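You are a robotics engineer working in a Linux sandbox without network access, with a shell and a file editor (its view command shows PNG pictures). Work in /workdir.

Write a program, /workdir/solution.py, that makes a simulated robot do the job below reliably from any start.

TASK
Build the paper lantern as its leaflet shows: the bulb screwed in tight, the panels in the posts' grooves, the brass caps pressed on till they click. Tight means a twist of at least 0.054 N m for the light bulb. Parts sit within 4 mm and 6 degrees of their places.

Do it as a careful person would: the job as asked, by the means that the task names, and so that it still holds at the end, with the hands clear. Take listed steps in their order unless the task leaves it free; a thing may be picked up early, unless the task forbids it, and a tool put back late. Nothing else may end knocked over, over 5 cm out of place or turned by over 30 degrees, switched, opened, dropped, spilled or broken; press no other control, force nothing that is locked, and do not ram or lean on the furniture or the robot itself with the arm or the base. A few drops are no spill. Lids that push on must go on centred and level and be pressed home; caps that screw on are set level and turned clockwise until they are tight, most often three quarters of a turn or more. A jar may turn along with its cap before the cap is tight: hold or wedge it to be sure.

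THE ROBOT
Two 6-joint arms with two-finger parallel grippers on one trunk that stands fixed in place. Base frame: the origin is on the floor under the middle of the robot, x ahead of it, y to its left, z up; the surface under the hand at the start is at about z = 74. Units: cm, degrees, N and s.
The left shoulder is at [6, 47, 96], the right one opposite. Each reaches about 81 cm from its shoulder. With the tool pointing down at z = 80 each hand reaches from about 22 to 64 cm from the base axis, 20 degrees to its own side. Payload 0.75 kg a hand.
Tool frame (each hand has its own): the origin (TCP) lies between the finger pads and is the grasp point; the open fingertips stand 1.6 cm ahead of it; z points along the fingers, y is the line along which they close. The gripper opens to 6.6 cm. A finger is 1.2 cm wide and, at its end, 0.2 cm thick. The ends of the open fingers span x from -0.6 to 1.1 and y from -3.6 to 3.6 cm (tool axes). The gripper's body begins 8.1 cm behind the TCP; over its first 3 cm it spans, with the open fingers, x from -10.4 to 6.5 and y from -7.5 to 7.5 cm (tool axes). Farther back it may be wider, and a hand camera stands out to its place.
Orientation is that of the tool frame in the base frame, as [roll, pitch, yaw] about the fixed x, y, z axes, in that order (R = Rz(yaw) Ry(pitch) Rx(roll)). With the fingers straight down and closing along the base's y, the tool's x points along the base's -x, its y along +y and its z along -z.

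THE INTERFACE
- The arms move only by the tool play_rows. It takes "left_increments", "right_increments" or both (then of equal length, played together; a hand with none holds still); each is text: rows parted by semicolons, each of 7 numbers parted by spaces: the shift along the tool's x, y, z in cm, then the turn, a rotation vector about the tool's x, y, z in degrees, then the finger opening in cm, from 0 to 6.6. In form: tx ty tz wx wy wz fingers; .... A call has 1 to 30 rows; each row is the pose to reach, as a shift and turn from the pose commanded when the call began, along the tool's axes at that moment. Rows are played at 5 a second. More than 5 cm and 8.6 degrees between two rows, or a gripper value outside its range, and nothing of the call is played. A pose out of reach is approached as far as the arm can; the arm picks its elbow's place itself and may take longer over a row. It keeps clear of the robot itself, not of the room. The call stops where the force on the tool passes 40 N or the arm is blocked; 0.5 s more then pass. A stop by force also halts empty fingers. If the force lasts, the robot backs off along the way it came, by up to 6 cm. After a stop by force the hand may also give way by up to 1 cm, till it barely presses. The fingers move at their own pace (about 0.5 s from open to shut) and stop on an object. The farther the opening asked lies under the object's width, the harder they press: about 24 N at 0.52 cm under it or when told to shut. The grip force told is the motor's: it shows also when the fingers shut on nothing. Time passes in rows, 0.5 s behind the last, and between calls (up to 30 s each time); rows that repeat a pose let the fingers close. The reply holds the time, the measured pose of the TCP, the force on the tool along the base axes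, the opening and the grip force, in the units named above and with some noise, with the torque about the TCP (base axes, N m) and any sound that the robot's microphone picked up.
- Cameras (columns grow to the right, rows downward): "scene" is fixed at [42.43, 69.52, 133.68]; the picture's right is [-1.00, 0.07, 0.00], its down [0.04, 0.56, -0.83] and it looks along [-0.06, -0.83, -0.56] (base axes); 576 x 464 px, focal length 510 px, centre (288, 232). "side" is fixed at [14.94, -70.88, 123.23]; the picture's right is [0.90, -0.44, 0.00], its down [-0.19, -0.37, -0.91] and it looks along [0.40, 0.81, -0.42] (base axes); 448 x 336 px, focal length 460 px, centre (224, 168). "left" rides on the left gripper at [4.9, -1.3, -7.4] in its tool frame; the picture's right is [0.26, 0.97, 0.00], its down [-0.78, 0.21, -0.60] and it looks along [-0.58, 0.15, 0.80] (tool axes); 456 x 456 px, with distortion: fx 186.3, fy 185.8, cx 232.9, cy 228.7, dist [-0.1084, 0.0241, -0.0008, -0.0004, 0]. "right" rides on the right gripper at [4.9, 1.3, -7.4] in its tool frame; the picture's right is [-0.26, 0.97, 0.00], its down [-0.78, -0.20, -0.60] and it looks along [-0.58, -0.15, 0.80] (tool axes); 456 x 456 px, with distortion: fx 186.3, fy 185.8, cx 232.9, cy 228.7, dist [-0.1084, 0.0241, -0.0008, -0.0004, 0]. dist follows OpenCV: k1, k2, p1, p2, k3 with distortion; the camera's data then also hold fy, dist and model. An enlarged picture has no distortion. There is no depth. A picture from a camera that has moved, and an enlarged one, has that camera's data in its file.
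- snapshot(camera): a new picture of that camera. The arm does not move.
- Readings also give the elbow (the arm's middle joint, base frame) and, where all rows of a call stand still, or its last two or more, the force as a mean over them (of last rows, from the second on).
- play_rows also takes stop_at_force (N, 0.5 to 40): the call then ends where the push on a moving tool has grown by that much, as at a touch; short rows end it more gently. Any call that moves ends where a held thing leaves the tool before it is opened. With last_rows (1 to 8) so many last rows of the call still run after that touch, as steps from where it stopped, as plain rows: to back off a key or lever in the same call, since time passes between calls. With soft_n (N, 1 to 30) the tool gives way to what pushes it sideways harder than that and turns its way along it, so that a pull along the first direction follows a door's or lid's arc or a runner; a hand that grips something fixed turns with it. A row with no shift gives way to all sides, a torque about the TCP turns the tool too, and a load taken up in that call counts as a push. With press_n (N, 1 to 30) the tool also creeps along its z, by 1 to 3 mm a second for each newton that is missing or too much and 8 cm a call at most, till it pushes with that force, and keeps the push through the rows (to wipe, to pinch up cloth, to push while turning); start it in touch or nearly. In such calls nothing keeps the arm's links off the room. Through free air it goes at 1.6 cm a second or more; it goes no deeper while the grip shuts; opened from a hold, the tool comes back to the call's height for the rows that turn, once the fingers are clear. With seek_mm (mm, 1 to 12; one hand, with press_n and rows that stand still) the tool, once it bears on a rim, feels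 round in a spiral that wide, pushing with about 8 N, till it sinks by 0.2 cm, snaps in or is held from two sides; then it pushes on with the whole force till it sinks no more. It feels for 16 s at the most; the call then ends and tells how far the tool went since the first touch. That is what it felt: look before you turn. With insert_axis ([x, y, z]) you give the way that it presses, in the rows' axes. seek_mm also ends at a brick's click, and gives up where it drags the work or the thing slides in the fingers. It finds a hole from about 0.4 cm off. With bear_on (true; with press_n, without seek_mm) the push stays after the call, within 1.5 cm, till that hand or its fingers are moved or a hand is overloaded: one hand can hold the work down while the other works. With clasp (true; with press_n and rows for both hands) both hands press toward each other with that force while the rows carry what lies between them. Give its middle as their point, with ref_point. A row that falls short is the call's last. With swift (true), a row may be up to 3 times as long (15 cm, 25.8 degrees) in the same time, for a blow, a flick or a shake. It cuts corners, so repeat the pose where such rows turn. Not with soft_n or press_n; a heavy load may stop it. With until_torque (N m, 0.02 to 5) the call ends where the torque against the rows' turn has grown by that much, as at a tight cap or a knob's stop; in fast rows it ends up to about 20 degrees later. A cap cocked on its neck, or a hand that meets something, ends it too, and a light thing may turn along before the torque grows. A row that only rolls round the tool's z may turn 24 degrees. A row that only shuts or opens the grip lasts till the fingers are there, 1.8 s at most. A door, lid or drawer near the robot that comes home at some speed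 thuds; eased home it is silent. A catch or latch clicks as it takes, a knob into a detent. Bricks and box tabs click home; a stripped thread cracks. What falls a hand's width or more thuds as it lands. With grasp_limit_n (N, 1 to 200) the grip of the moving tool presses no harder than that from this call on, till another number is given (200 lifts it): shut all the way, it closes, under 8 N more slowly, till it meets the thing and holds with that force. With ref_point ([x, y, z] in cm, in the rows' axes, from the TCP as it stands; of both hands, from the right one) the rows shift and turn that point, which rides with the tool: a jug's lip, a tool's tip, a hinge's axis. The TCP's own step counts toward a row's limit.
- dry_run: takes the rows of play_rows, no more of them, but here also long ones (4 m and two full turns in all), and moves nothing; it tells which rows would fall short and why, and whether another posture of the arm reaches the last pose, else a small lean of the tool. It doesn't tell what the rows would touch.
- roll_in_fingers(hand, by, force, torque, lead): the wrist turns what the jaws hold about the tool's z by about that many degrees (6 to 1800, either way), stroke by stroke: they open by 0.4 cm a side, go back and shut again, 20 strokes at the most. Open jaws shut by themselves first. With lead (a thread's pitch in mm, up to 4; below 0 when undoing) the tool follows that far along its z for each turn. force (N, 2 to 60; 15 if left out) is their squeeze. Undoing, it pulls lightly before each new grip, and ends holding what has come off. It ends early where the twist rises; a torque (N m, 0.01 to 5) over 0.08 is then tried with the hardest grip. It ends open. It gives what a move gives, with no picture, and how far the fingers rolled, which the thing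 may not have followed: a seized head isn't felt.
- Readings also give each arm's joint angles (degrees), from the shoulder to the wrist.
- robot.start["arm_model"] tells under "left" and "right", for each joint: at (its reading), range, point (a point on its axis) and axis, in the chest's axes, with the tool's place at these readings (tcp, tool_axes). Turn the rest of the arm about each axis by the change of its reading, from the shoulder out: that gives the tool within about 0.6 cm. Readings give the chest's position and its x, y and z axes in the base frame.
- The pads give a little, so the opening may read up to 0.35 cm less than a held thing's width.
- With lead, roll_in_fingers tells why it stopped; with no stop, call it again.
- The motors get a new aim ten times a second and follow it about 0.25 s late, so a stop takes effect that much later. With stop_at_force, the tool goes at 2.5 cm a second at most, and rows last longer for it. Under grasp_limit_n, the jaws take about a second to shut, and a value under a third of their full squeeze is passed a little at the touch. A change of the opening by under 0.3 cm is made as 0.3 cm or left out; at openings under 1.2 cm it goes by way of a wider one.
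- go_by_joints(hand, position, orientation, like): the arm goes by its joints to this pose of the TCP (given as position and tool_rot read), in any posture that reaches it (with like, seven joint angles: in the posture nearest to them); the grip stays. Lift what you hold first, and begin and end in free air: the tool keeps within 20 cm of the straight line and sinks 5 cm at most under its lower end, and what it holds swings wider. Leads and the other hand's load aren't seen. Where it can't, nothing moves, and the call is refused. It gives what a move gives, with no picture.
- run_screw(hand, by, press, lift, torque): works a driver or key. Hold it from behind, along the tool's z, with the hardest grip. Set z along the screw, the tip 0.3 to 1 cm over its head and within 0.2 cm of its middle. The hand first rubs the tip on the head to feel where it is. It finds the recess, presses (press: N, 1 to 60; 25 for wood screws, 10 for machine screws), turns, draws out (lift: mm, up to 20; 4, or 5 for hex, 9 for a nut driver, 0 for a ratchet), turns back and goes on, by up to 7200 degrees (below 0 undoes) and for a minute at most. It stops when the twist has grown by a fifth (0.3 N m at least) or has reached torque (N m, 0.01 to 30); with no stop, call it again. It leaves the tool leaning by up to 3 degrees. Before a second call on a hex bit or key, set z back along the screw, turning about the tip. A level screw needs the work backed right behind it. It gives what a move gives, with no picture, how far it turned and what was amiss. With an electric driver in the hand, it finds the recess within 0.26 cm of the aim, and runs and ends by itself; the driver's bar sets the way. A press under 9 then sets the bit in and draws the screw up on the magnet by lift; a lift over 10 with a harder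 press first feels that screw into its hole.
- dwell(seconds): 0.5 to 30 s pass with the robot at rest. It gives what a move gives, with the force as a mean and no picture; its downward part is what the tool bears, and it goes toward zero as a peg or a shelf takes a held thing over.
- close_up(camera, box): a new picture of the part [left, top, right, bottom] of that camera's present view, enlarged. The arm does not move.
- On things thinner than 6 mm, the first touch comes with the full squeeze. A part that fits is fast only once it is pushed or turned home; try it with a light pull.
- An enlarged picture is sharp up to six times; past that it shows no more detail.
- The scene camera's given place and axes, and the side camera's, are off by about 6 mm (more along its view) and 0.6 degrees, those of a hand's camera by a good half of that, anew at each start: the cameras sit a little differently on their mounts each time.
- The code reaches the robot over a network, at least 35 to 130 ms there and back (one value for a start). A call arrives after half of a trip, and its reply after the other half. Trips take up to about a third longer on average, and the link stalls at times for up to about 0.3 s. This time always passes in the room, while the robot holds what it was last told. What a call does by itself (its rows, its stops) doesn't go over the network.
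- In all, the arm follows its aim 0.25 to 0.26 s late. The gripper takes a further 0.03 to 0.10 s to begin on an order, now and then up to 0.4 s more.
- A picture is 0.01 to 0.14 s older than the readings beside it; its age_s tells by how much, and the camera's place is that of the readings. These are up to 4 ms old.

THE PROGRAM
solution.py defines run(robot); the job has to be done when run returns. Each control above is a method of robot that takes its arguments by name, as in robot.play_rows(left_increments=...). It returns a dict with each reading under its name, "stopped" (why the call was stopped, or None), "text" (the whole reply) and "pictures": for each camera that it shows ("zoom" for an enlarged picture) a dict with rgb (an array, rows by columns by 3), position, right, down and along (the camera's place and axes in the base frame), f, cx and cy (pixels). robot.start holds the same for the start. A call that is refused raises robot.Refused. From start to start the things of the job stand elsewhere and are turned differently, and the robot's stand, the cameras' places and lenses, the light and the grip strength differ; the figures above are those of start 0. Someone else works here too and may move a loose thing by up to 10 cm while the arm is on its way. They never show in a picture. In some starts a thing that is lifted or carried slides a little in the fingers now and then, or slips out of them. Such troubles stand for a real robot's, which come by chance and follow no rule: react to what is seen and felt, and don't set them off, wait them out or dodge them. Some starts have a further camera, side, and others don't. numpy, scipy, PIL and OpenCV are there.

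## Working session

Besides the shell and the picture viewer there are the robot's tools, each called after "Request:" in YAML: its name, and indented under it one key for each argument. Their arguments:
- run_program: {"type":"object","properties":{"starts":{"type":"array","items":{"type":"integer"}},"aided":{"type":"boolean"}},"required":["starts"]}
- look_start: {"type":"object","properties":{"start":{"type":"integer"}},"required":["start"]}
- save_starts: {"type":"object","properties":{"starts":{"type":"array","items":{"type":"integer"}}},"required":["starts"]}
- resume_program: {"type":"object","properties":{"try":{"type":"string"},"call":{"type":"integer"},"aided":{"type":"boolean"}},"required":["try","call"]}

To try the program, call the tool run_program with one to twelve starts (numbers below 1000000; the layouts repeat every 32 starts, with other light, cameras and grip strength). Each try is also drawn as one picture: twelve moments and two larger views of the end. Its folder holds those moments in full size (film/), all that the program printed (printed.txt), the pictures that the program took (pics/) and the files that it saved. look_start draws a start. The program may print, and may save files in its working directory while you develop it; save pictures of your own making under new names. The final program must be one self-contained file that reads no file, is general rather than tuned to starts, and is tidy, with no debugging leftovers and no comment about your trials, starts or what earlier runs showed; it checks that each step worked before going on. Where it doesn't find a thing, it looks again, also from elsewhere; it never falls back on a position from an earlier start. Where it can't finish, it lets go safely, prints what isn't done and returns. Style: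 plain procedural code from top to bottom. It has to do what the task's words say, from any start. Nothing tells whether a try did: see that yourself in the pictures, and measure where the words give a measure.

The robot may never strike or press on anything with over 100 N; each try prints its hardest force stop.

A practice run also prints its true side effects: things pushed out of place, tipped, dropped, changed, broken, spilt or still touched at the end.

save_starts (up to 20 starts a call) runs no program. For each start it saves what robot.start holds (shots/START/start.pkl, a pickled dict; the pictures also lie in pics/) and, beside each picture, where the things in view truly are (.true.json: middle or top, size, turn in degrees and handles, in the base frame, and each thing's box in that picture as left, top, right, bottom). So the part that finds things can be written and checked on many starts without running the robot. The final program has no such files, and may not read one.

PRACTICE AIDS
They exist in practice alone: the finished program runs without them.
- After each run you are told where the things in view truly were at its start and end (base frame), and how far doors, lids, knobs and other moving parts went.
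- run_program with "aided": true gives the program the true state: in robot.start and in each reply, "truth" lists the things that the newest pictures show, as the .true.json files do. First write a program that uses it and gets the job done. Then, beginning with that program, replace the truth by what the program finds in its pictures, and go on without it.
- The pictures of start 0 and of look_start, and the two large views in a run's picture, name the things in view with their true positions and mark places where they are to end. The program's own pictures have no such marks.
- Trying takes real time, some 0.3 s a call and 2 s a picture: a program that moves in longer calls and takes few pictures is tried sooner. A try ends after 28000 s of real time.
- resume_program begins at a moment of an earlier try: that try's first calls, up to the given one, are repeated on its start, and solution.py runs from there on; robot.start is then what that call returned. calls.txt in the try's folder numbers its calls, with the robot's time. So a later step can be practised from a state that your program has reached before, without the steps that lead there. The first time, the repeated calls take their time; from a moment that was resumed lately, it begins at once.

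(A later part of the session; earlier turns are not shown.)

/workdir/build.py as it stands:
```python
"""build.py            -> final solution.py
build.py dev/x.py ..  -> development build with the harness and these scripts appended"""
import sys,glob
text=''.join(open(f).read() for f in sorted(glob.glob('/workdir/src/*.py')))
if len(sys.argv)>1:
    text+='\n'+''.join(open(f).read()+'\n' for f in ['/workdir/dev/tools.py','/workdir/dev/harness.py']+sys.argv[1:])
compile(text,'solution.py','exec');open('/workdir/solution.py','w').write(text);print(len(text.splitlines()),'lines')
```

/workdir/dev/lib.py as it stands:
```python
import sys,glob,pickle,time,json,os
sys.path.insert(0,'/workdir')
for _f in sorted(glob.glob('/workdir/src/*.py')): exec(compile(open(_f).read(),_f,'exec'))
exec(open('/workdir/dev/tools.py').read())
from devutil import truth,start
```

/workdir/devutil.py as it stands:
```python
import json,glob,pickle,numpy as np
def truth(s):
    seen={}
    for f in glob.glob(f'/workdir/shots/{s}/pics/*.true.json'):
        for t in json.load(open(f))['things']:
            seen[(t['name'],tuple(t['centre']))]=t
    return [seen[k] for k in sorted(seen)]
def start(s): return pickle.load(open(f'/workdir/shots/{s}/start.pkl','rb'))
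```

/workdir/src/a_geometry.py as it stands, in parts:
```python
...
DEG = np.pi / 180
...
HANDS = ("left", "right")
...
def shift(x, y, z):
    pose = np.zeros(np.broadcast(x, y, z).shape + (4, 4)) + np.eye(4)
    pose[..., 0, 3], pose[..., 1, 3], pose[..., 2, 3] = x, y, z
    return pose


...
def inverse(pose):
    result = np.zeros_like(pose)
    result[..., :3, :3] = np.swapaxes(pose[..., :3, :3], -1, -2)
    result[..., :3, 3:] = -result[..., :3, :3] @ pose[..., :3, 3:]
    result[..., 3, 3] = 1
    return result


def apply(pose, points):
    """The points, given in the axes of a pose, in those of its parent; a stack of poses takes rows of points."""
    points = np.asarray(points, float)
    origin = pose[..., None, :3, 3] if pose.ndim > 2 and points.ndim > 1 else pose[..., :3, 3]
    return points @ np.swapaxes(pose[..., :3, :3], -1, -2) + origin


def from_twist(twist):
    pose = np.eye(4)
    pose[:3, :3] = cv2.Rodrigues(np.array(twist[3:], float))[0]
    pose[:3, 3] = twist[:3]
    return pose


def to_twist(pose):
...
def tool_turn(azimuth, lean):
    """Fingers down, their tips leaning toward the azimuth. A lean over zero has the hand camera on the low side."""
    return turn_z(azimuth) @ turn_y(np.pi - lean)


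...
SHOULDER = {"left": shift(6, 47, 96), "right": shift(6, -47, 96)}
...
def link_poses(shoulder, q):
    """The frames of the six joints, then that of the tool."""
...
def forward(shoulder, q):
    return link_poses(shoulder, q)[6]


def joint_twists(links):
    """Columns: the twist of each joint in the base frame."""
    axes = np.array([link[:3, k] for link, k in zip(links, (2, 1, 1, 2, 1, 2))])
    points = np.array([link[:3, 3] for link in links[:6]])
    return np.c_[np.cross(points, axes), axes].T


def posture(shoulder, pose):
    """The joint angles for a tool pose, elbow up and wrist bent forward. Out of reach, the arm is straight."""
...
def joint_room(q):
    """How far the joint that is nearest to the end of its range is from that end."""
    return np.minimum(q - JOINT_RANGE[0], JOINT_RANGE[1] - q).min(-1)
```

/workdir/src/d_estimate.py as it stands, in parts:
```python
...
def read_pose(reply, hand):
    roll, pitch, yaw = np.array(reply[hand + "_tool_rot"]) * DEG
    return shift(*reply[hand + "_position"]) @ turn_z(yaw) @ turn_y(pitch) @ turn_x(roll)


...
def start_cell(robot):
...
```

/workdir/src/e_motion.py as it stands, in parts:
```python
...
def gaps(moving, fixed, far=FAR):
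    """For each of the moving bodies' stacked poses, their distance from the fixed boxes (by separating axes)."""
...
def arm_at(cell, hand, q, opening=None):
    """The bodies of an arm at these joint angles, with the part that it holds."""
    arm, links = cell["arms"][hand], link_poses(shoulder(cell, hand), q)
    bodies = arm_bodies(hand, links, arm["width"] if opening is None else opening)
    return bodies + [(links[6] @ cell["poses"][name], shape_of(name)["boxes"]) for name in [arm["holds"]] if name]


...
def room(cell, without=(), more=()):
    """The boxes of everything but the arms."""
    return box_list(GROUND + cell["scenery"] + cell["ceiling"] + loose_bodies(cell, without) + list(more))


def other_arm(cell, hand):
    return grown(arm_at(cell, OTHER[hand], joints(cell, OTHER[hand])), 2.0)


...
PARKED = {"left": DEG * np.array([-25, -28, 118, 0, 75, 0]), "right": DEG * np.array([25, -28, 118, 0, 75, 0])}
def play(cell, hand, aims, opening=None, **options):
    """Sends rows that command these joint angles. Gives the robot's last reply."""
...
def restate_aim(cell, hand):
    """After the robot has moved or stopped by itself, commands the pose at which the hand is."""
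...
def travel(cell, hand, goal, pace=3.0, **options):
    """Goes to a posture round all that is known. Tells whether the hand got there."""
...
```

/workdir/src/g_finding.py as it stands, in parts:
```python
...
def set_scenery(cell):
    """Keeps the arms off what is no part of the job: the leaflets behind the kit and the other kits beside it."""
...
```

```bash
cd /workdir && ./lg 012
```

```text
== /workdir/runs/012_start0/log.txt
[87 203s] 
[92 208s] trial 0 [1 1] (1.5, 2.5) base [45.42  6.39 74.02] yaw 87.9 tilt 0.2 settled mm [  5.9   4.5 -13.4] deg [ 0.9 -0.9  0.4]
[93 209s]   touch mm [0.2 2.5 9.5] deg [-4.2  5.   0.1] [ 1.3 -0.5  2. ]
[94 210s]   corner mm [2.  4.5 9.8] deg [-4.5  5.1  0.2] [  8.8 -13.2  -2.2]
[95 214s]   upright mm [5.5 7.2 1.4] deg [ 2.1 -0.8  1. ] [-6.5  9.9  1. ]
[96 215s]   home mm [4.  2.2 0.3] deg [ 0.8 -0.7  0.6] [-8.   9.9 14.6]
[100 219s]    see 100 scene base q0.23 n376 s4 REJECTED [-0.02 -0.06  0.  ] [ 0.  -0.   0.3]
[104 223s] trial 1 [-1  1] (1.5, 2.5) base [45.33  6.77 74.01] yaw 87.8 tilt 0.1 settled mm [ 0.1  1.7 -4.2] deg [ 0.1 -0.1  0.3]
[105 225s]   touch mm [ 3.2 -2.4 21.2] deg [-5.4 -5.3  0.4] [-2.   3.2 11.7]
[106 226s]   corner mm [-0.3 -0.5 20.7] deg [-4.4 -4.   1.3] [-3.9 11.1 11.6]
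[107 228s]   upright mm [ 0.  -0.5 20.4] deg [0.5 0.8 0.5] [ 5.2 -4.6  5.5]
[108 230s]   home mm [  0.  -12.1  18.6] deg [-1.3  1.3  0.5] [ 0.5 -0.5 18.4]
[116 239s] trial 2 [-1 -1] (1.5, 2.5) base [44.79  7.04 74.01] yaw 87.3 tilt 0.1 settled mm [ 2.6  1.5 -3.5] deg [ 0.4 -0.4  0.4]
[117 241s]   touch mm [ 2.4  1.8 19.8] deg [ 6.  -4.7  0.2] [2.3 1.4 7. ]
[118 242s]   corner mm [ 0.9 -3.4 18. ] deg [ 5.7 -5.4 -0.1] [-4.1  7.5  6. ]
[119 245s]   upright mm [ 1.2 -6.  18.1] deg [-0.   0.9  0.8] [ 6.7 -8.6  2.9]
[120 246s]   home mm [  0.  -11.9  16.1] deg [-1.4  1.3  0.1] [ 4.5 -1.4 17.2]
[123 251s]    see 123 scene post 3 q0.28 n267 s5 REJECTED [-0.3   0.28  0.09] [ 0.5  1.3 -0.3]
[125 251s]    see 125 side post 3 q0.31 n114 s2 REJECTED [-0.    0.07  0.11] [ 0.4  0.  -0.2]
[129 255s] trial 3 [ 1 -1] (1.5, 2.5) base [44.79  7.04 74.01] yaw 87.3 tilt 0.1 settled mm [-0.2  0.3 -1.6] deg [ 0.1  0.  -0.1]
[130 257s]   touch mm [-4.1  5.3 18.5] deg [6.4 6.2 0.4] [-1.8  0.6  7. ]
[131 258s]   corner mm [ 3.3 -2.4 16.8] deg [5.6 5.2 0.1] [-0.3 -2.6  3.3]
[132 260s]   upright mm [ 3.5 -4.6 16.8] deg [0.1 0.4 0.7] [-3.7  6.2  7.6]
[133 261s]   home mm [  0.8 -10.   14.9] deg [-1.   0.7  0.5] [ 0.7  1.9 15.3]
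[136 266s]    see 136 scene post 3 q0.26 n257 s13 REJECTED [-0.37  0.66  0.17] [2.7 1.8 1.6]
[138 266s]    see 138 side post 3 q0.23 n108 s4 REJECTED [0.01 0.17 0.2 ] [ 0.5 -0.   0.3]
[142 271s] trial 4 [1 1] (0.8, 1.5) base [44.78  7.04 74.01] yaw 87.3 tilt 0.1 settled mm [-0.2  0.3 -1.6] deg [0.1 0.1 0.1]
[143 273s]   touch mm [-4.8 -1.2 18.2] deg [-5.2  6.2  0.1] [ 1.  -1.8  2. ]
[144 274s]   corner mm [-2.4  1.3 17.7] deg [-5.   6.7  0.6] [ 5.  -8.  -1.6]
[145 278s]   upright mm [-2.  -0.1 16.2] deg [0.  0.8 0.5] [-3.7  6.5  6.5]
[146 279s]   home mm [-2.1 -8.6 13.6] deg [-0.8  1.7  0.4] [ 0.2  2.2 14. ]
[149 283s]    see 149 scene post 3 q0.23 n296 s6 REJECTED [ 0.09  0.27 -0.31] [ 0.8 -0.1  2. ]
[151 283s]    see 151 side post 3 q0.25 n104 s19 REJECTED [0.02 0.7  0.22] [3.4 0.  0.7]
[155 288s] trial 5 [-1  1] (0.8, 1.5) base [44.78  7.05 74.01] yaw 87.3 tilt 0.1 settled mm [-0.4  0.4 -0.8] deg [ 0.2 -0.1 -0.2]
[156 289s]   touch mm [ 2.8  1.2 16.7] deg [-4.8 -5.1  0.6] [-0.8  0.9  3.3]
[157 290s]   corner mm [ 2.3  1.2 17. ] deg [-4.6 -5.1  0.5] [-2.4  7.2  5.6]
[158 292s]   upright mm [-0.9  2.1 15.2] deg [0.5 0.2 0.3] [ 6.2 -7.8 -0.6]
[159 294s]   home mm [-2.  -7.2 12.2] deg [-0.9  1.3  0.5] [-0.5  2.6 12.7]
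[162 298s]    see 162 scene post 3 q0.21 n301 s4 REJECTED [-0.29  0.18  0.17] [ 1.8  1.7 -0.4]
[163 298s]    see 163 left post 3 q0.40 n261 s2 REJECTED [0.27 0.14 0.02] [ 0.5 -1.6 -0.1]
[164 298s]    see 164 side post 3 q0.14 n94 s3 REJECTED [ 0.19 -0.07  0.21] [-0.6 -1.   1.4]
[168 303s] trial 6 [-1 -1] (0.8, 1.5) base [44.78  7.05 74.01] yaw 87.2 tilt 0.1 settled mm [-0.2  0.9 -3.7] deg [ 0.5 -0.1  0.2]
[169 304s]   touch mm [ 0.9  6.8 16.4] deg [ 6.6 -5.   0.1] [-2.8  2.8  1.3]
[170 306s]   corner mm [-0.4  4.1 14.2] deg [ 6.6 -5.5  0. ] [-6.4  9.5  0.7]
[171 309s]   upright mm [ 0.7 -0.4 11.8] deg [0.4 0.2 0.5] [ 6.6 -9.7 -2.4]
[172 311s]   home mm [-0.9 -6.4  9.6] deg [-0.7  1.1  0.3] [ 0.8  1.6 10.1]
[175 314s]    see 175 scene post 3 q0.15 n258 s6 REJECTED [-0.34  0.1   0.39] [-0.6  1.6  1.2]
[177 314s]    see 177 side post 3 q0.12 n96 s4 REJECTED [0.03 0.22 0.29] [1.1 0.  1.6]
[181 319s] trial 7 [ 1 -1] (0.8, 1.5) base [44.77  7.05 74.01] yaw 87.2 tilt 0.1 settled mm [ 0.3  1.1 -1.7] deg [ 0.1 -0.   0. ]
[182 321s]   touch mm [-1.6  5.2 17.6] deg [6.1 5.6 0.3] [ 0.2 -1.   1.6]
[183 322s]   corner mm [ 9.2 -3.  14.2] deg [5.6 4.6 0.4] [ 1.4 -1.9  2.4]
[184 324s]   upright mm [ 7.1 -0.7  9.7] deg [ 0.6 -0.2  1. ] [-4.2  5.9  2.6]
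[185 325s]   home mm [ 5.4 -7.1  6.4] deg [-0.4  0.4  0.9] [-0.3  2.5 10.3]
[188 329s]    see 188 scene post 3 q0.10 n286 s5 REJECTED [-0.    0.42  0.2 ] [3.  0.1 1.2]
[189 329s]    see 189 left post 3 q0.41 n243 s2 REJECTED [ 0.15  0.19 -0.01] [ 0.9 -1.1 -0.1]
[190 329s]    see 190 side post 3 q0.06 n97 s1 REJECTED [ 0.03 -0.14  0.06] [-0.9 -0.2 -1.1]
[194 334s] trial 8 [1 1] (1.2, 2.5) base [44.77  7.05 74.01] yaw 87.3 tilt 0.1 settled mm [-0.9 -0.7 -0.2] deg [-0.2  0.1  0.2]
[195 336s]   touch mm [-3.6  2.3 12.8] deg [-2.4  4.2  0.6] [ 0.8 -1.4  2. ]
[196 337s]   corner mm [1.5 5.  7.3] deg [-2.4  3.8  0.8] [ 5.6 -8.2 -4.5]
[197 340s]   upright mm [3.3 6.2 4.9] deg [ 1.1 -0.1  0.4] [-5.8  8.3  2.7]
[198 341s]   home mm [ 2.6 -2.  -0.3] deg [0.4 1.  1.1] [-0.8  3.3  8.2]
[201 345s]    see 201 scene post 3 q0.08 n304 s2 REJECTED [ 0.   -0.2   0.12] [-0.  -0.1  0.9]
[202 345s]    see 202 left post 3 q0.41 n254 s2 REJECTED [ 0.04  0.31 -0.13] [ 1.1 -0.2  0. ]
[203 345s]    see 203 side post 3 q0.08 n101 s3 REJECTED [0.25 0.43 0.2 ] [ 2.2 -1.4 -0.1]
[207 349s] trial 9 [-1  1] (1.2, 2.5) base [44.78  7.05 74.01] yaw 87.3 tilt 0.1 settled mm [ 0.9  0.9 -1. ] deg [ 0.  -0.2  0.1]
[208 351s]   touch mm [ 3.2  2.  12.9] deg [-2.2 -2.9  0.9] [-0.2 -0.3  2.5]
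[209 352s]   corner mm [-8.5 14.9  8.3] deg [-1.4 -2.1  0.1] [-4.6  7.6  2.3]
[210 354s]   upright mm [-3.7 10.7  3.6] deg [1.6 0.4 0.2] [ 5.  -6.9 -4.3]
[211 355s]   home mm [-1.8  4.1 -3.1] deg [0.9 0.9 0.6] [ 1.1 -1.3  4.7]
[214 359s]    see 214 scene post 3 q0.11 n309 s2 REJECTED [ 0.22 -0.37 -0.18] [-1.1 -1.2 -0.1]
[216 359s]    see 216 side post 3 q0.08 n102 s1 REJECTED [0.03 0.08 0.08] [ 0.9 -0.   2.2]
[220 364s] trial 10 [-1 -1] (1.2, 2.5) base [44.77  7.05 74.01] yaw 87.3 tilt 0.1 settled mm [ 0.1  0.4 -0.9] deg [ 0.1 -0.1 -0.2]
[221 366s]   touch mm [3.  8.9 8.7] deg [ 5.1 -3.1  0.6] [-0.3  0.8  1.1]
[222 367s]   corner mm [-1.4  4.5  7.9] deg [ 4.6 -3.   0.2] [-5.7  8.4  1.4]
[223 369s]   upright mm [1.2 2.6 2.2] deg [1.4 0.1 0.5] [ 6.7 -9.1 -4.9]
[224 371s]   home mm [ 1.1  2.5 -6.1] deg [1.  0.7 0.6] [0.3 0.2 4.7]
[227 375s]    see 227 scene post 3 q0.11 n268 s3 REJECTED [-0.01 -0.21  0.14] [-2.  -0.1  0.8]
[228 375s]    see 228 left base q0.40 n165 s0 REJECTED [ 0.03  0.01 -0.02] [ 0. -0.  0.]
[229 375s]    see 229 side post 3 q0.10 n104 s3 REJECTED [-0.05 -0.25 -0.25] [-1.2  0.1 -1.2]
[233 379s] trial 11 [ 1 -1] (1.2, 2.5) base [44.77  7.05 74.01] yaw 87.2 tilt 0.1 settled mm [ 2.6  1.9 -3.2] deg [ 0.4 -0.5 -0.1]
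[234 381s]   touch mm [-2.4  6.8 12.7] deg [4.5 3.6 0.1] [ 0.3 -1.6  2.2]
[235 382s]   corner mm [13.  -6.6 10.4] deg [3.9 2.6 0.9] [-0.5 -0.7  2.7]
[236 384s]   upright mm [ 9.9 -0.7  5.7] deg [ 1.2 -0.3  0.9] [-4.5  7.4  2.2]
[237 385s]   home mm [ 3.8  3.6 -7.5] deg [1.3 0.4 0.8] [-0.4  1.4  2.8]
[238 387s] CHECKPOINT out
[238 387s] END real 429s cpu 10s
```

```bash
cd /workdir && cat > dev/lag.py <<'E'
exec(open('/workdir/dev/lib.py').read())
def load(run,cp):
    calls=pickle.load(open(glob.glob(f'/workdir/runs/{run}*/calls.pkl')[0],'rb'));cell=pickle.load(open(cp,'rb'))[2]
    aim={h:cell['arms'][h]['aim'] for h in HANDS};read={h:cell['arms'][h]['read'] for h in HANDS};out=[]
    for n,k,kw,r in calls:
        for h in HANDS:
            rd=posture(SHOULDER[h],read_pose(r,h));path=None
            if k=='play_rows' and h+'_increments' in kw:
                rows=np.array([[float(x) for x in row.split()] for row in kw[h+'_increments'].split(';')])
                T=forward(SHOULDER[h],aim[h]);path=np.array([aim[h]]+[posture(SHOULDER[h],T@from_twist(row[:6]*(1,1,1,DEG,DEG,DEG))) for row in rows])
            elif k=='go_by_joints' and kw['hand']==h:
                T=shift(*kw['position']);T[:3,:3]=Rotation.from_euler('xyz',kw['orientation'],True).as_matrix();path=np.array([aim[h],posture(SHOULDER[h],T)])
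            if path is not None:
                aim[h]=path[-1];F=np.array(r[h+'_force']);M=np.array(r[h+'_ft_torque'])*100;L=link_poses(SHOULDER[h],rd)
                tau=np.r_[F,M+np.cross(L[6][:3,3],F)]@joint_twists(L)/100
                out.append(dict(n=n,h=h,k=k,path=path,before=read[h],read=rd,tau=tau,press='press_n' in kw,w=r[h+'_width'],t=r['time_s']))
            read[h]=rd
    return out
if __name__=='__main__':
    D=load('011','runs/010_start0/cp_0044.pkl');D2=load('012','runs/011_start0/cp_0085.pkl')
    for d in [d for d in D if d['h']=='left' and d['n']<92]+D2[:8]:
        print(d['n'],len(d['path'])-1,'q',(d['read']/DEG).round(0),'moved',((d['read']-d['before'])/DEG).round(1),'lag',((d['path'][-1]-d['read'])/DEG).round(2),'tau',d['tau'].round(1))
E
python3 dev/lag.py
```

```text
70 20 q [ -64.   12.  126.   60.   41. -112.] moved [ -38.9   39.8    8.2   61.4  -34.1 -111.6] lag [ 0.11  0.1  -0.29  0.23  0.1  -0.1 ] tau [-0.2 -1.2 -1.2  0.2  0.1 -0. ]
72 2 q [ -62.   14.  125.   63.   39. -114.] moved [ 1.9  2.6 -0.6  2.7 -1.7 -1.6] lag [-0.09 -0.09 -0.85  0.55  0.06 -0.67] tau [ 0.5 -0.   1.7 -0.5  0.9 -0.1]
73 1 q [ -62.   14.  125.   63.   40. -114.] moved [ 0.1 -0.3 -0.1  0.   0.3 -0.5] lag [-0.25 -1.39 -0.08  0.5   0.23 -0.18] tau [-0.2  1.  -0.6  0.1 -0.8 -0. ]
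74 1 q [ -62.   14.  125.   63.   40. -114.] moved [-0.2 -0.5  0.   0.3  0.1  0.1] lag [-0.18 -1.44  0.06  0.43  0.06 -0.19] tau [-0.2  0.9 -0.6 -0.  -0.7 -0.1]
75 4 q [ -59.   18.  124.   68.   36. -118.] moved [ 2.6  4.9 -1.2  5.  -3.4 -3.5] lag [ 0.09 -0.1  -0.88  0.38  0.19 -0.39] tau [ 0.3 -0.2  1.5 -0.4  0.7 -0.1]
76 1 q [ -59.   18.  124.   68.   37. -118.] moved [-0.  -0.1 -0.2  0.1  0.7 -0.4] lag [ 0.09 -1.6  -0.69  0.15 -0.    0.02] tau [ 0.1  1.6  1.  -0.3 -0.4 -0.1]
77 1 q [ -59.   18.  124.   68.   36. -118.] moved [ 0.  -0.6  0.1 -0.3 -0.6  0.7] lag [ 0.22 -1.37 -0.12  0.14  0.07 -0.23] tau [ 0.4  1.  -0.7  0.3 -0.3  0. ]
78 1 q [ -59.   18.  124.   68.   37. -118.] moved [ 0.3  0.4  0.   0.1  0.3 -0.2] lag [ 0.06 -0.16 -0.13  0.45  0.24 -0.39] tau [ 0.5 -0.4 -0.1  0.   0.1 -0. ]
79 3 q [ -59.   18.  124.   68.   37. -119.] moved [-0.   0.1 -0.1  0.5  0.1 -0.7] lag [ 0.07 -0.27 -0.06 -0.06  0.12  0.28] tau [ 0.1 -1.  -0.9  0.2  0.2 -0. ]
80 7 q [ -59.   12.  122.   58.   40. -106.] moved [ 0.1 -6.7 -1.5 -9.9  3.5 12.4] lag [ 0.12 -1.4  -0.87  0.24  0.29 -0.01] tau [-0.3  2.   1.5 -0.4 -0.3  0. ]
82 17 q [-54.  51.  54.  36.  57. -69.] moved [  4.7  38.9 -68.5 -22.3  16.2  37. ] lag [ 0.15 -0.16 -1.45  0.22 -0.39 -0.02] tau [ 0.4  0.8  2.8 -0.4  2.3  0. ]
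83 3 q [-54.  51.  55.  37.  55. -71.] moved [-0.   0.8  0.6  0.9 -2.  -1.6] lag [ 0.14  0.07 -0.37  0.61 -0.02 -0.36] tau [-0.7 -3.  -2.   0.3 -0.5 -0. ]
86 2 q [-54.  51.  55.  38.  54. -72.] moved [-0.   0.   0.7  1.4 -0.9 -1. ] lag [-0.1  -1.53  0.35  0.84 -0.44 -0.38] tau [-0.8 -0.9 -2.2  0.2 -1.5 -0. ]
87 1 q [-54.  51.  55.  38.  54. -72.] moved [-0.  -0.   0.1  0.2 -0.2 -0.1] lag [-0.07 -1.51  0.21  0.68 -0.28 -0.29] tau [-1.2 -1.4 -2.6  0.3 -1.7 -0. ]
88 1 q [-54.  51.  56.  39.  53. -72.] moved [-0.   0.   0.4  0.3 -0.4 -0.5] lag [-0.13 -2.11  0.2   0.72  0.05  0.14] tau [-1.4  0.1 -2.8  0.2 -2.7 -0.1]
89 1 q [-55.  51.  56.  39.  53. -72.] moved [-0.2 -0.2  0.3  0.4  0.1 -0.2] lag [ 0.05 -2.51 -0.06  0.38  0.42  0.69] tau [-1.7  0.6 -2.9 -0.  -3.2 -0.2]
90 1 q [-55.  51.  56.  39.  54. -71.] moved [-0.  -0.6  0.1 -0.1  0.7  1.3] lag [ 0.19 -2.36 -0.84  0.1  -0.12 -0.18] tau [ 0.2  2.3  1.3 -0.3  0.1  0. ]
91 1 q [-54.  50.  56.  39.  54. -72.] moved [ 0.1 -0.2 -0.1 -0.1 -0.3 -0.7] lag [ 0.24 -2.18 -0.95  0.08 -0.31  0.08] tau [ 0.1  2.7  1.7 -0.4  0.4  0. ]
86 7 q [-55.  47.  68.  50.  44. -87.] moved [ -0.7  -4.7  13.7  12.9 -10.8 -16.8] lag [ 0.13 -2.74  0.29  0.37 -0.37  0.13] tau [-0.7  2.3 -1.9  0.1 -2.1 -0.1]
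89 2 q [-55.  46.  70.  51.  42. -89.] moved [ 0.  -0.5  1.6  1.5 -1.8 -1.7] lag [-0.01 -2.36  0.16  0.48  0.   -0.58] tau [-1.2  1.3 -2.7  0.4 -2.2  0. ]
90 2 q [-55.  46.  70.  52.  42. -89.] moved [-0.1 -0.1  0.3  0.3  0.1 -0.3] lag [ 0.06 -2.3  -0.14  0.15  0.41 -0.32] tau [-1.   1.3 -2.3  0.3 -2.2  0. ]
91 1 q [-55.  46.  70.  51.  42. -89.] moved [-0.  -0.1  0.  -0.3  0.3  0.2] lag [ 0.09 -2.73 -0.05  0.17  0.27 -0.59] tau [-0.8  2.9 -1.3  0.3 -2.2  0.1]
92 1 q [-55.  46.  71.  51.  42. -90.] moved [ 0.1 -0.3  0.3  0.1  0.  -0.5] lag [ 0.05 -2.99 -0.24  0.39 -0.26 -0.3 ] tau [-1.7  4.  -1.  -0.1 -2.3  0. ]
93 5 q [-55.  46.  71.  51.  42. -89.] moved [ 0.  -0.   0.2 -0.6 -0.5  0.4] lag [ 0.04 -0.45 -0.04 -0.1  -0.08 -1.4 ] tau [ 0.3 -1.3 -0.9  0.7  0.   0.3]
94 3 q [-55.  45.  72.  52.  42. -91.] moved [-0.1 -0.6  1.2  0.9 -0.3 -1.3] lag [ 0.09 -1.94  0.49 -0.18  0.05 -1.12] tau [-1.8 -0.1 -3.4  0.6 -2.3  0.1]
95 13 q [-54.  52.  58.  38.  52. -74.] moved [  0.6   6.4 -14.1 -13.5  10.8  17.1] lag [ 0.03 -0.58 -0.35 -0.02 -0.28 -0.33] tau [ 1.3  0.5  2.4 -0.1  1.8  0.1]
```

```bash
cd /workdir && cat > dev/e4.py <<'E'
@guarded
def run(robot):
    cell=start_cell(robot);set_scenery(cell);rng=np.random.default_rng(5);log=[]
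    for h in HANDS: restate_aim(cell,h)
    for h in HANDS: travel(cell,h,PARKED[h])
    for h in HANDS:
        arm=cell['arms'][h];n=0
        while n<11:
            s=1 if h=='left' else -1
            T=shift(rng.uniform(28,56),s*rng.uniform(-8,35),rng.uniform(97,108))@tool_turn(-s*rng.uniform(-10,90)*DEG,rng.uniform(-20,55)*DEG);q=posture(SHOULDER[h],T)
            if joint_room(q)<6*DEG or gaps(arm_at(cell,h,q[None]),room(cell,more=other_arm(cell,h)))[0]<3.5: continue
            if not travel(cell,h,q): continue
            n+=1
            for k in range(6):
                d=rng.choice([-1,1],6)*rng.uniform(1.0,1.8,6)*DEG*(1,1.3,1.3,1,1,1) if k%2==0 else -d
                a0=arm['aim'];r0=arm['read'];tgt=q+d
                r=play(cell,h,np.linspace(a0,tgt,(3,3,6,6,2,2)[k]+1)[1:])
                log.append(dict(h=h,aim0=a0,aim=tgt,read0=r0,read=arm['read'],F=r[h+'_force'],M=r[h+'_ft_torque'],rows=(3,3,6,6,2,2)[k]))
        travel(cell,h,PARKED[h])
    pickle.dump(log,open('lag.pkl','wb'))
E
python3 build.py dev/e4.py
```

```text
1641 lines
```

Request:
run_program:
  starts: [0,1,3]

```text
start 0: the program ran to its end; ended at 260 s after 160 calls; force stops 0; side effects: none; picture: runs/013_start0/film.png
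truly, at the start (base frame, cm): lantern base middle [49.4, 0.5, 76.4], turned 94.0 degrees; lantern post middle [35.5, 23.3, 82.8], turned -90.0 degrees; lantern post middle [35.5, 18.1, 82.8], turned 90.0 degrees; lantern post middle [35.5, 12.9, 82.8], turned 0.0 degrees; lantern post middle [35.5, 7.7, 82.8], turned -90.0 degrees; paper panel middle [47.3, 20.0, 81.1], turned -90.0 degrees; paper panel middle [51.7, 20.0, 81.1], turned -90.0 degrees; paper panel middle [55.3, 20.0, 81.1], turned -90.0 degrees; paper panel middle [59.7, 20.0, 81.1], turned -90.0 degrees; lantern top frame middle [54.3, -17.5, 76.3], turned -88.0 degrees; light bulb middle [41.3, -21.4, 75.5], turned 72.0 degrees; brass post cap middle [32.6, 1.3, 74.8], turned -7.0 degrees; brass post cap middle [42.9, 22.5, 74.8], turned 21.0 degrees; brass post cap middle [29.8, -8.8, 74.8], turned 36.0 degrees; brass post cap middle [62.2, -6.9, 74.8], turned -163.0 degrees; yellow valve middle [36.6, -29.3, 78.2], turned -90.0 degrees
truly, at the end (base frame, cm): lantern base middle [49.4, 0.5, 76.4], turned 94.0 degrees; lantern post middle [35.5, 23.3, 82.8], turned -90.0 degrees; lantern post middle [35.5, 18.1, 82.8], turned 90.0 degrees; lantern post middle [35.5, 12.9, 82.8], turned 0.0 degrees; lantern post middle [35.5, 7.7, 82.8], turned -90.0 degrees; paper panel middle [47.3, 20.0, 81.1], turned -90.0 degrees; paper panel middle [51.7, 20.0, 81.1], turned -90.0 degrees; paper panel middle [55.3, 20.0, 81.1], turned -90.0 degrees; paper panel middle [59.7, 20.0, 81.1], turned -90.0 degrees; lantern top frame middle [54.3, -17.5, 76.3], turned -88.0 degrees; light bulb middle [41.3, -21.4, 75.5], turned 72.0 degrees; brass post cap middle [32.6, 1.3, 74.8], turned -7.0 degrees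; brass post cap middle [42.9, 22.5, 74.8], turned 21.0 degrees; brass post cap middle [29.8, -8.8, 74.8], turned 36.0 degrees; brass post cap middle [62.2, -6.9, 74.8], turned -163.0 degrees; tube shield middle [36.6, -34.8, 78.3], turned 90.0 degrees

start 1: the program ran to its end; ended at 266 s after 160 calls; force stops 0; side effects: none; picture: runs/013_start1/film.png
truly, at the start (base frame, cm): lantern base middle [54.1, -18.1, 76.4], turned -177.0 degrees; lantern post middle [35.5, 3.3, 82.8], turned -90.0 degrees; lantern post middle [35.5, -1.9, 82.8], turned 90.0 degrees; lantern post middle [35.5, -7.1, 82.8], turned 0.0 degrees; lantern post middle [35.5, -12.3, 82.8], turned -90.0 degrees; paper panel middle [47.3, 0.0, 81.1], turned -90.0 degrees; paper panel middle [51.7, 0.0, 81.1], turned -90.0 degrees; paper panel middle [55.3, 0.0, 81.1], turned -90.0 degrees; paper panel middle [59.7, 0.0, 81.1], turned -90.0 degrees; lantern top frame middle [55.1, -36.8, 76.3], turned -112.0 degrees; light bulb middle [31.8, -36.8, 75.5], turned 71.0 degrees; brass post cap middle [43.0, -27.9, 74.8], turned -53.0 degrees; brass post cap middle [41.8, 6.1, 74.8], turned 105.0 degrees; brass post cap middle [38.3, -30.0, 74.8], turned -10.0 degrees; brass post cap middle [37.3, -18.5, 74.8], turned -93.0 degrees; carousel platter middle [49.5, 21.5, 76.3], turned -90.0 degrees
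truly, at the end (base frame, cm): lantern base middle [54.1, -18.1, 76.4], turned -177.0 degrees; lantern post middle [35.5, 3.3, 82.8], turned -90.0 degrees; lantern post middle [35.5, -1.9, 82.8], turned 90.0 degrees; lantern post middle [35.5, -7.1, 82.8], turned 0.0 degrees; lantern post middle [35.5, -12.3, 82.8], turned -90.0 degrees; paper panel middle [47.3, 0.0, 81.1], turned -90.0 degrees; paper panel middle [51.7, 0.0, 81.1], turned -90.0 degrees; paper panel middle [55.3, 0.0, 81.1], turned -90.0 degrees; paper panel middle [59.7, 0.0, 81.1], turned -90.0 degrees; lantern top frame middle [55.1, -36.8, 76.3], turned -112.0 degrees; light bulb middle [31.8, -36.8, 75.5], turned 71.0 degrees; brass post cap middle [43.0, -27.9, 74.8], turned -53.0 degrees; brass post cap middle [41.8, 6.1, 74.8], turned 105.0 degrees; brass post cap middle [38.3, -30.0, 74.8], turned -10.0 degrees; brass post cap middle [37.3, -18.5, 74.8], turned -93.0 degrees; carousel column middle [33.5, 43.0, 77.6], turned 90.0 degrees

start 3: the program ran to its end; ended at 251 s after 160 calls; force stops 0; side effects: none; picture: runs/013_start3/film.png
truly, at the start (base frame, cm): lantern base middle [53.0, -2.2, 76.4], turned 19.0 degrees; lantern post middle [30.5, 18.3, 82.8], turned -90.0 degrees; lantern post middle [30.5, 13.1, 82.8], turned 90.0 degrees; lantern post middle [30.5, 7.9, 82.8], turned 0.0 degrees; lantern post middle [30.5, 2.7, 82.8], turned -90.0 degrees; paper panel middle [42.3, 15.0, 81.1], turned -90.0 degrees; paper panel middle [46.7, 15.0, 81.1], turned -90.0 degrees; paper panel middle [50.3, 15.0, 81.1], turned -90.0 degrees; paper panel middle [54.7, 15.0, 81.1], turned -90.0 degrees; lantern top frame middle [53.3, -20.4, 76.3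], turned -96.0 degrees; light bulb middle [39.3, 2.0, 75.5], turned 54.0 degrees; brass post cap middle [41.7, -17.3, 74.8], turned 153.0 degrees; brass post cap middle [36.2, -12.8, 74.8], turned -29.0 degrees; brass post cap middle [40.9, -9.5, 74.8], turned 121.0 degrees; brass post cap middle [39.1, -27.0, 74.8], turned 0.0 degrees; yellow valve middle [31.6, -34.3, 78.2], turned -90.0 degrees
truly, at the end (base frame, cm): lantern base middle [53.0, -2.2, 76.4], turned 19.0 degrees; lantern post middle [30.5, 18.3, 82.8], turned -90.0 degrees; lantern post middle [30.5, 13.1, 82.8], turned 90.0 degrees; lantern post middle [30.5, 7.9, 82.8], turned 0.0 degrees; lantern post middle [30.5, 2.7, 82.8], turned -90.0 degrees; paper panel middle [42.3, 15.0, 81.1], turned -90.0 degrees; paper panel middle [46.7, 15.0, 81.1], turned -90.0 degrees; paper panel middle [50.3, 15.0, 81.1], turned -90.0 degrees; paper panel middle [54.7, 15.0, 81.1], turned -90.0 degrees; lantern top frame middle [53.3, -20.4, 76.3], turned -96.0 degrees; light bulb middle [39.3, 2.0, 75.5], turned 54.0 degrees; brass post cap middle [41.7, -17.3, 74.8], turned 153.0 degrees; brass post cap middle [36.2, -12.8, 74.8], turned -29.0 degrees; brass post cap middle [40.9, -9.5, 74.8], turned 121.0 degrees; brass post cap middle [39.1, -27.0, 74.8], turned 0.0 degrees; yellow valve middle [31.6, -34.3, 78.2], turned -90.0 degrees
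```

```bash
cd /workdir && python3 -c "import matplotlib; print(matplotlib.__version__)"; cat > /tmp/a.py <<'E'
exec(open('/workdir/dev/lib.py').read())
for s in (0,1,3):
  L=pickle.load(open(f'runs/013_start{s}/lag.pkl','rb'))
  for h in HANDS:
    D=[d for d in L if d['h']==h];q=np.array([d['read'] for d in D]);lag=np.array([d['aim']-d['read'] for d in D])/DEG;mv=np.array([d['read']-d['read0'] for d in D])/DEG;cm=np.array([d['aim']-d['aim0'] for d in D])/DEG
    links=link_poses(SHOULDER[h],q);com=(links[6]@shift(0,0,-12))[:,:3,3]
    G=np.array([np.r_[Z,np.cross(c,Z)]@joint_twists([l[i] for l in links]) for i,c in enumerate(com)])
    print(s,h)
    for j in range(6):
        out=[]
        for sg in (1,-1):
            m=(sg*mv[:,j]>0.3)&(sg*cm[:,j]>0);g=G[m,j]
            A=np.c_[np.ones(m.sum()),g] if j in(1,2,3,4) else np.ones((m.sum(),1))
            c=np.linalg.lstsq(A,lag[m,j],rcond=None)[0];out.append('%+d n%2d mean %5.2f sd %.2f fit %s res %.2f'%(sg,m.sum(),lag[m,j].mean(),lag[m,j].std(),np.round(c*(1,10)[:len(c)],2),(lag[m,j]-A@c).std()))
        print('  J%d'%(j+1),' | '.join(out),'g',G[:,j].min().round(),G[:,j].max().round())
E
python3 /tmp/a.py
```

```text
0 left
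  J1 +1 n27 mean  0.16 sd 0.15 fit [0.16] res 0.15 | -1 n28 mean -0.09 sd 0.10 fit [-0.09] res 0.10 g 0.0 0.0
  J2 +1 n28 mean -0.23 sd 0.17 fit [0.39 0.14] res 0.14 | -1 n31 mean -1.65 sd 0.32 fit [0.15 0.42] res 0.15 g -55.0 -35.0
  J3 +1 n27 mean -0.03 sd 0.26 fit [1.62 0.53] res 0.25 | -1 n30 mean -0.95 sd 0.23 fit [-0.09  0.27] res 0.23 g -35.0 -27.0
  J4 +1 n31 mean  0.17 sd 0.27 fit [0.17 0.67] res 0.19 | -1 n28 mean -0.22 sd 0.26 fit [-0.22  0.57] res 0.20 g -5.0 5.0
  J5 +1 n27 mean  0.22 sd 0.16 fit [0.22 0.06] res 0.16 | -1 n30 mean -0.24 sd 0.19 fit [-0.22  0.11] res 0.19 g -5.0 3.0
  J6 +1 n31 mean  0.19 sd 0.24 fit [0.19] res 0.24 | -1 n30 mean -0.03 sd 0.27 fit [-0.03] res 0.27 g -0.0 0.0
0 right
  J1 +1 n26 mean  0.10 sd 0.13 fit [0.1] res 0.13 | -1 n31 mean -0.06 sd 0.13 fit [-0.06] res 0.13 g 0.0 0.0
  J2 +1 n28 mean -0.15 sd 0.15 fit [0.25 0.1 ] res 0.13 | -1 n31 mean -1.54 sd 0.40 fit [0.36 0.48] res 0.14 g -51.0 -23.0
  J3 +1 n27 mean -0.03 sd 0.21 fit [0.04 0.02] res 0.21 | -1 n30 mean -0.73 sd 0.23 fit [-0.42  0.1 ] res 0.23 g -35.0 -29.0
  J4 +1 n31 mean  0.24 sd 0.24 fit [0.27 0.6 ] res 0.19 | -1 n26 mean -0.12 sd 0.28 fit [-0.1   0.76] res 0.20 g -5.0 4.0
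  J5 +1 n31 mean  0.04 sd 0.21 fit [0.1  0.33] res 0.20 | -1 n31 mean -0.30 sd 0.24 fit [-0.17  0.61] res 0.21 g -5.0 1.0
  J6 +1 n27 mean  0.10 sd 0.24 fit [0.1] res 0.24 | -1 n31 mean -0.11 sd 0.23 fit [-0.11] res 0.23 g -0.0 0.0
1 left
  J1 +1 n27 mean  0.14 sd 0.19 fit [0.14] res 0.19 | -1 n28 mean -0.10 sd 0.10 fit [-0.1] res 0.10 g 0.0 0.0
  J2 +1 n27 mean -0.28 sd 0.15 fit [0.07 0.08] res 0.14 | -1 n30 mean -1.73 sd 0.36 fit [0.35 0.48] res 0.14 g -55.0 -35.0
  J3 +1 n28 mean  0.03 sd 0.24 fit [1.55 0.48] res 0.22 | -1 n32 mean -0.87 sd 0.23 fit [-1.53 -0.21] res 0.23 g -35.0 -27.0
  J4 +1 n30 mean  0.15 sd 0.29 fit [0.15 0.62] res 0.23 | -1 n26 mean -0.22 sd 0.25 fit [-0.21  0.5 ] res 0.21 g -5.0 5.0
  J5 +1 n29 mean  0.20 sd 0.20 fit [0.29 0.8 ] res 0.16 | -1 n31 mean -0.22 sd 0.21 fit [-0.2   0.14] res 0.21 g -5.0 3.0
  J6 +1 n29 mean  0.18 sd 0.24 fit [0.18] res 0.24 | -1 n31 mean -0.09 sd 0.28 fit [-0.09] res 0.28 g -0.0 0.0
1 right
  J1 +1 n25 mean  0.08 sd 0.13 fit [0.08] res 0.13 | -1 n30 mean -0.12 sd 0.13 fit [-0.12] res 0.13 g 0.0 0.0
  J2 +1 n28 mean -0.27 sd 0.18 fit [0.26 0.13] res 0.15 | -1 n31 mean -1.59 sd 0.38 fit [0.16 0.44] res 0.16 g -51.0 -23.0
  J3 +1 n28 mean  0.07 sd 0.22 fit [0.87 0.25] res 0.21 | -1 n30 mean -0.75 sd 0.25 fit [0.51 0.39] res 0.24 g -35.0 -29.0
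  J4 +1 n28 mean  0.15 sd 0.22 fit [0.18 0.48] res 0.18 | -1 n27 mean -0.15 sd 0.24 fit [-0.12  0.55] res 0.19 g -5.0 4.0
  J5 +1 n33 mean  0.07 sd 0.18 fit [0.09 0.11] res 0.17 | -1 n31 mean -0.36 sd 0.24 fit [-0.34  0.11] res 0.24 g -5.0 1.0
  J6 +1 n26 mean  0.05 sd 0.27 fit [0.05] res 0.27 | -1 n29 mean -0.15 sd 0.24 fit [-0.15] res 0.24 g -0.0 0.0
3 left
  J1 +1 n27 mean  0.09 sd 0.16 fit [0.09] res 0.16 | -1 n28 mean -0.03 sd 0.10 fit [-0.03] res 0.10 g 0.0 0.0
  J2 +1 n27 mean -0.24 sd 0.15 fit [0.16 0.09] res 0.14 | -1 n31 mean -1.69 sd 0.31 fit [-0.03  0.38] res 0.17 g -55.0 -34.0
  J3 +1 n29 mean -0.04 sd 0.19 fit [0.94 0.31] res 0.18 | -1 n31 mean -0.92 sd 0.25 fit [0.76 0.53] res 0.23 g -35.0 -27.0
  J4 +1 n30 mean  0.06 sd 0.24 fit [0.06 0.58] res 0.17 | -1 n29 mean -0.26 sd 0.25 fit [-0.27  0.51] res 0.19 g -5.0 5.0
  J5 +1 n27 mean  0.28 sd 0.18 fit [0.29 0.13] res 0.18 | -1 n30 mean -0.29 sd 0.18 fit [-0.29  0.01] res 0.18 g -5.0 3.0
  J6 +1 n30 mean  0.24 sd 0.22 fit [0.24] res 0.22 | -1 n28 mean -0.09 sd 0.19 fit [-0.09] res 0.19 g -0.0 0.0
3 right
  J1 +1 n27 mean  0.14 sd 0.13 fit [0.14] res 0.13 | -1 n31 mean -0.07 sd 0.12 fit [-0.07] res 0.12 g 0.0 0.0
  J2 +1 n28 mean -0.21 sd 0.15 fit [-0.07  0.04] res 0.15 | -1 n31 mean -1.56 sd 0.35 fit [0.03 0.4 ] res 0.15 g -51.0 -23.0
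  J3 +1 n28 mean  0.16 sd 0.24 fit [1.92 0.55] res 0.22 | -1 n27 mean -0.86 sd 0.19 fit [0.43 0.41] res 0.18 g -35.0 -29.0
  J4 +1 n28 mean  0.14 sd 0.30 fit [0.17 0.62] res 0.25 | -1 n27 mean -0.16 sd 0.22 fit [-0.12  0.56] res 0.16 g -5.0 4.0
  J5 +1 n32 mean  0.07 sd 0.19 fit [0.14 0.39] res 0.17 | -1 n29 mean -0.31 sd 0.18 fit [-0.3   0.03] res 0.18 g -5.0 1.0
  J6 +1 n29 mean  0.11 sd 0.22 fit [0.11] res 0.22 | -1 n31 mean -0.08 sd 0.28 fit [-0.08] res 0.28 g -0.0 0.0Traceback (most recent call last):
  File "<string>", line 1, in <module>
    import matplotlib; print(matplotlib.__version__)
    ^^^^^^^^^^^^^^^^^
ModuleNotFoundError: No module named 'matplotlib'
```

```bash
cd /workdir && cat > /tmp/a.py <<'E'
exec(open('/workdir/dev/lib.py').read())
D=[d for s in (0,1,3) for d in pickle.load(open(f'runs/013_start{s}/lag.pkl','rb'))]
q=np.array([d['read'] for d in D]);lag=np.array([d['aim']-d['read'] for d in D])/DEG;mv=np.array([d['read']-d['read0'] for d in D])/DEG;cm=np.array([d['aim']-d['aim0'] for d in D])/DEG;rows=np.array([d['rows'] for d in D])
def grav(q):
    L=link_poses(np.eye(4),q);J=joint_twists(L);out=[]
    for link,p,n in ((1,(0,0,20),2),(2,(0,0,20),3),(6,(-1.5,0,-12),6)):
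        c=apply(L[link],p);out.append((np.r_[Z,np.cross(c,Z)]@J)*(np.arange(6)<n))
    return np.array(out)
G=np.array([grav(x) for x in q]);g=(G*np.array([.8,.7,1.0])[:,None]).sum(1)/10
ok=((mv*np.sign(cm))>0.25).all(1);print(ok.sum(),len(D));R=np.zeros_like(lag)
for j in range(6):
    sg=np.sign(cm[:,j]);A=np.c_[sg,g[:,j],sg*abs(g[:,j]),cm[:,j]/rows,np.ones(len(sg))]
    if j in(0,5): A=A[:,[0,3]]
    c=np.linalg.lstsq(A[ok],lag[ok,j],rcond=None)[0];R[:,j]=lag[:,j]-A@c;print(j+1,c.round(3),R[ok,j].std().round(3),g[:,j].min().round(2),g[:,j].max().round(2))
print(np.corrcoef(R[ok].T))
C=[]
for x,r in zip(q[ok],R[ok]):
    L=link_poses(np.eye(4),x);t=joint_twists(L)@(r*DEG);C.append(np.r_[(t[:3]+np.cross(t[3:],L[6][:3,3]))*10,t[3:]/DEG])
C=np.array(C);print('cart sd',C.std(0),'norm pos',np.percentile(np.linalg.norm(C[:,:3],axis=1),[10,50,90,99]),'rot',np.percentile(np.linalg.norm(C[:,3:],axis=1),[10,50,90,99]))
for k in (2,3,6): print(k,C[rows[ok]==k].std(0))
# repeatability of the same command in other starts
n=len(D)//3;print((lag[:n]-lag[n:2*n]).std(0)/2**.5)
# position error against the commanded step
E=[];S=[]
for d,o in zip(D,ok):
    if o: S.append(np.r_[(forward(np.eye(4),d['aim'])-forward(np.eye(4),d['aim0']))[:3,3]*10,(forward(np.eye(4),d['aim'])[:3,:3]@to_twist(inverse(forward(np.eye(4),d['aim0']))@forward(np.eye(4),d['aim']))[3:])/DEG])
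print(np.corrcoef(C.T,np.array(S).T)[:6,6:])
E
python3 /tmp/a.py
```

```text
270 396
1 [ 0.18 -0.1 ] 0.131 0.0 0.0
2 [ 0.15  0.12  0.08  0.03 -0.13] 0.149 -9.26 -2.4
3 [ 0.42  0.23 -0.01  0.06  0.65] 0.239 -5.04 -4.22
4 [ 0.15  0.45  0.08 -0.01  0.01] 0.208 -0.61 0.57
5 [ 0.19  0.2  -0.08  0.06 -0.01] 0.198 -0.64 0.14
6 [ 0.12 -0.01] 0.248 -0.01 0.02
[[ 1.    0.09 -0.01 -0.54  0.08  0.54]
 [ 0.09  1.   -0.74 -0.03  0.46  0.04]
 [-0.01 -0.74  1.    0.   -0.76 -0.03]
 [-0.54 -0.03  0.    1.   -0.04 -0.7 ]
 [ 0.08  0.46 -0.76 -0.04  1.    0.03]
 [ 0.54  0.04 -0.03 -0.7   0.03  1.  ]]
cart sd [0.73 0.75 0.88 0.14 0.15 0.15] norm pos [0.57 1.11 2.02 3.05] rot [0.12 0.24 0.36 0.48]
2 [0.86 0.88 1.19 0.14 0.16 0.15]
3 [0.68 0.74 0.69 0.14 0.14 0.15]
6 [0.61 0.59 0.79 0.15 0.14 0.14]
[0.12 0.14 0.22 0.17 0.19 0.21]
[[-0.04 -0.06  0.04 -0.05  0.01 -0.12]
 [-0.14 -0.08  0.03 -0.03  0.05 -0.04]
 [ 0.01  0.04 -0.26  0.04  0.12  0.05]
 [-0.12 -0.13 -0.13 -0.02  0.08 -0.18]
 [-0.07  0.12  0.08 -0.04  0.03  0.14]
 [ 0.    0.12  0.21  0.07 -0.07  0.24]]
```

```bash
cd /workdir && cat >> /tmp/a.py <<'E'
print('----')
idx=np.flatnonzero(ok);CC=np.full((len(D),6),np.nan);CC[idx]=C
for k in (1,2,3,4,6,12):
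    a,b=CC[:-k],CC[k:];m=np.isfinite(a[:,0]+b[:,0]);print(k,m.sum(),[round(np.corrcoef(a[m,j],b[m,j])[0,1],2) for j in range(6)])
print(np.abs(np.array([d['aim'] for d in D[:n]])-np.array([d['aim'] for d in D[n:2*n]])).max(1)[:70:6])
from scipy.stats import kurtosis
print(kurtosis(C))
calls=pickle.load(open('runs/013_start0/calls.pkl','rb'))
for c in calls[10:16]: print(c[3]['left_position'],c[3]['left_tool_rot'],c[3]['right_position'],c[3]['right_tool_rot'],c[3]['right_joint angles'])
E
python3 /tmp/a.py | sed -n '/----/,$p' | sed 's/np.float64//g'
```

```text
----
1 143 [(0.28), (-0.0), (0.03), (-0.1), (0.01), (-0.18)]
2 208 [(0.08), (0.01), (-0.01), (0.11), (-0.14), (-0.02)]
3 143 [(0.14), (0.11), (-0.02), (0.09), (0.15), (0.12)]
4 207 [(0.08), (0.03), (0.02), (0.04), (0.02), (0.09)]
6 251 [(0.25), (0.04), (0.02), (-0.02), (0.04), (-0.04)]
12 247 [(0.09), (0.02), (0.01), (0.0), (-0.05), (-0.14)]
[0. 0. 0. 0. 0. 0. 0. 0. 0. 0. 0. 0.]
[ 0.42  0.95  0.79 -0.45  0.   -0.48]
[48.51, 3.46, 99.95] [177.5, 45.6, 92.1] [29.93, -35.69, 106.05] [179.9, 15.4, -154.7] [25.2, -28.0, 0.0, 117.9, 0.1, 74.8, -0.1]
[34.79, 5.57, 104.88] [179.6, 17.2, 139.3] [29.93, -35.69, 106.05] [179.9, 15.4, -154.7] [25.2, -28.0, 0.0, 117.9, 0.1, 74.8, -0.1]
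[34.64, 6.09, 105.09] [-179.1, 17.3, 138.7] [29.93, -35.69, 106.05] [179.9, 15.4, -154.7] [25.2, -28.0, 0.0, 117.9, 0.1, 74.8, -0.1]
[34.46, 5.34, 104.01] [178.1, 15.8, 139.4] [29.93, -35.69, 106.05] [179.9, 15.4, -154.7] [25.2, -28.0, 0.0, 117.9, 0.1, 74.8, -0.1]
[33.46, 4.65, 102.57] [179.7, 14.9, 136.8] [29.93, -35.69, 106.05] [179.9, 15.4, -154.7] [25.2, -28.0, 0.0, 117.9, 0.1, 74.8, -0.1]
[35.67, 6.89, 106.41] [179.2, 17.8, 141.5] [29.93, -35.69, 106.05] [179.9, 15.4, -154.7] [25.2, -28.0, 0.0, 117.9, 0.1, 74.8, -0.1]
```

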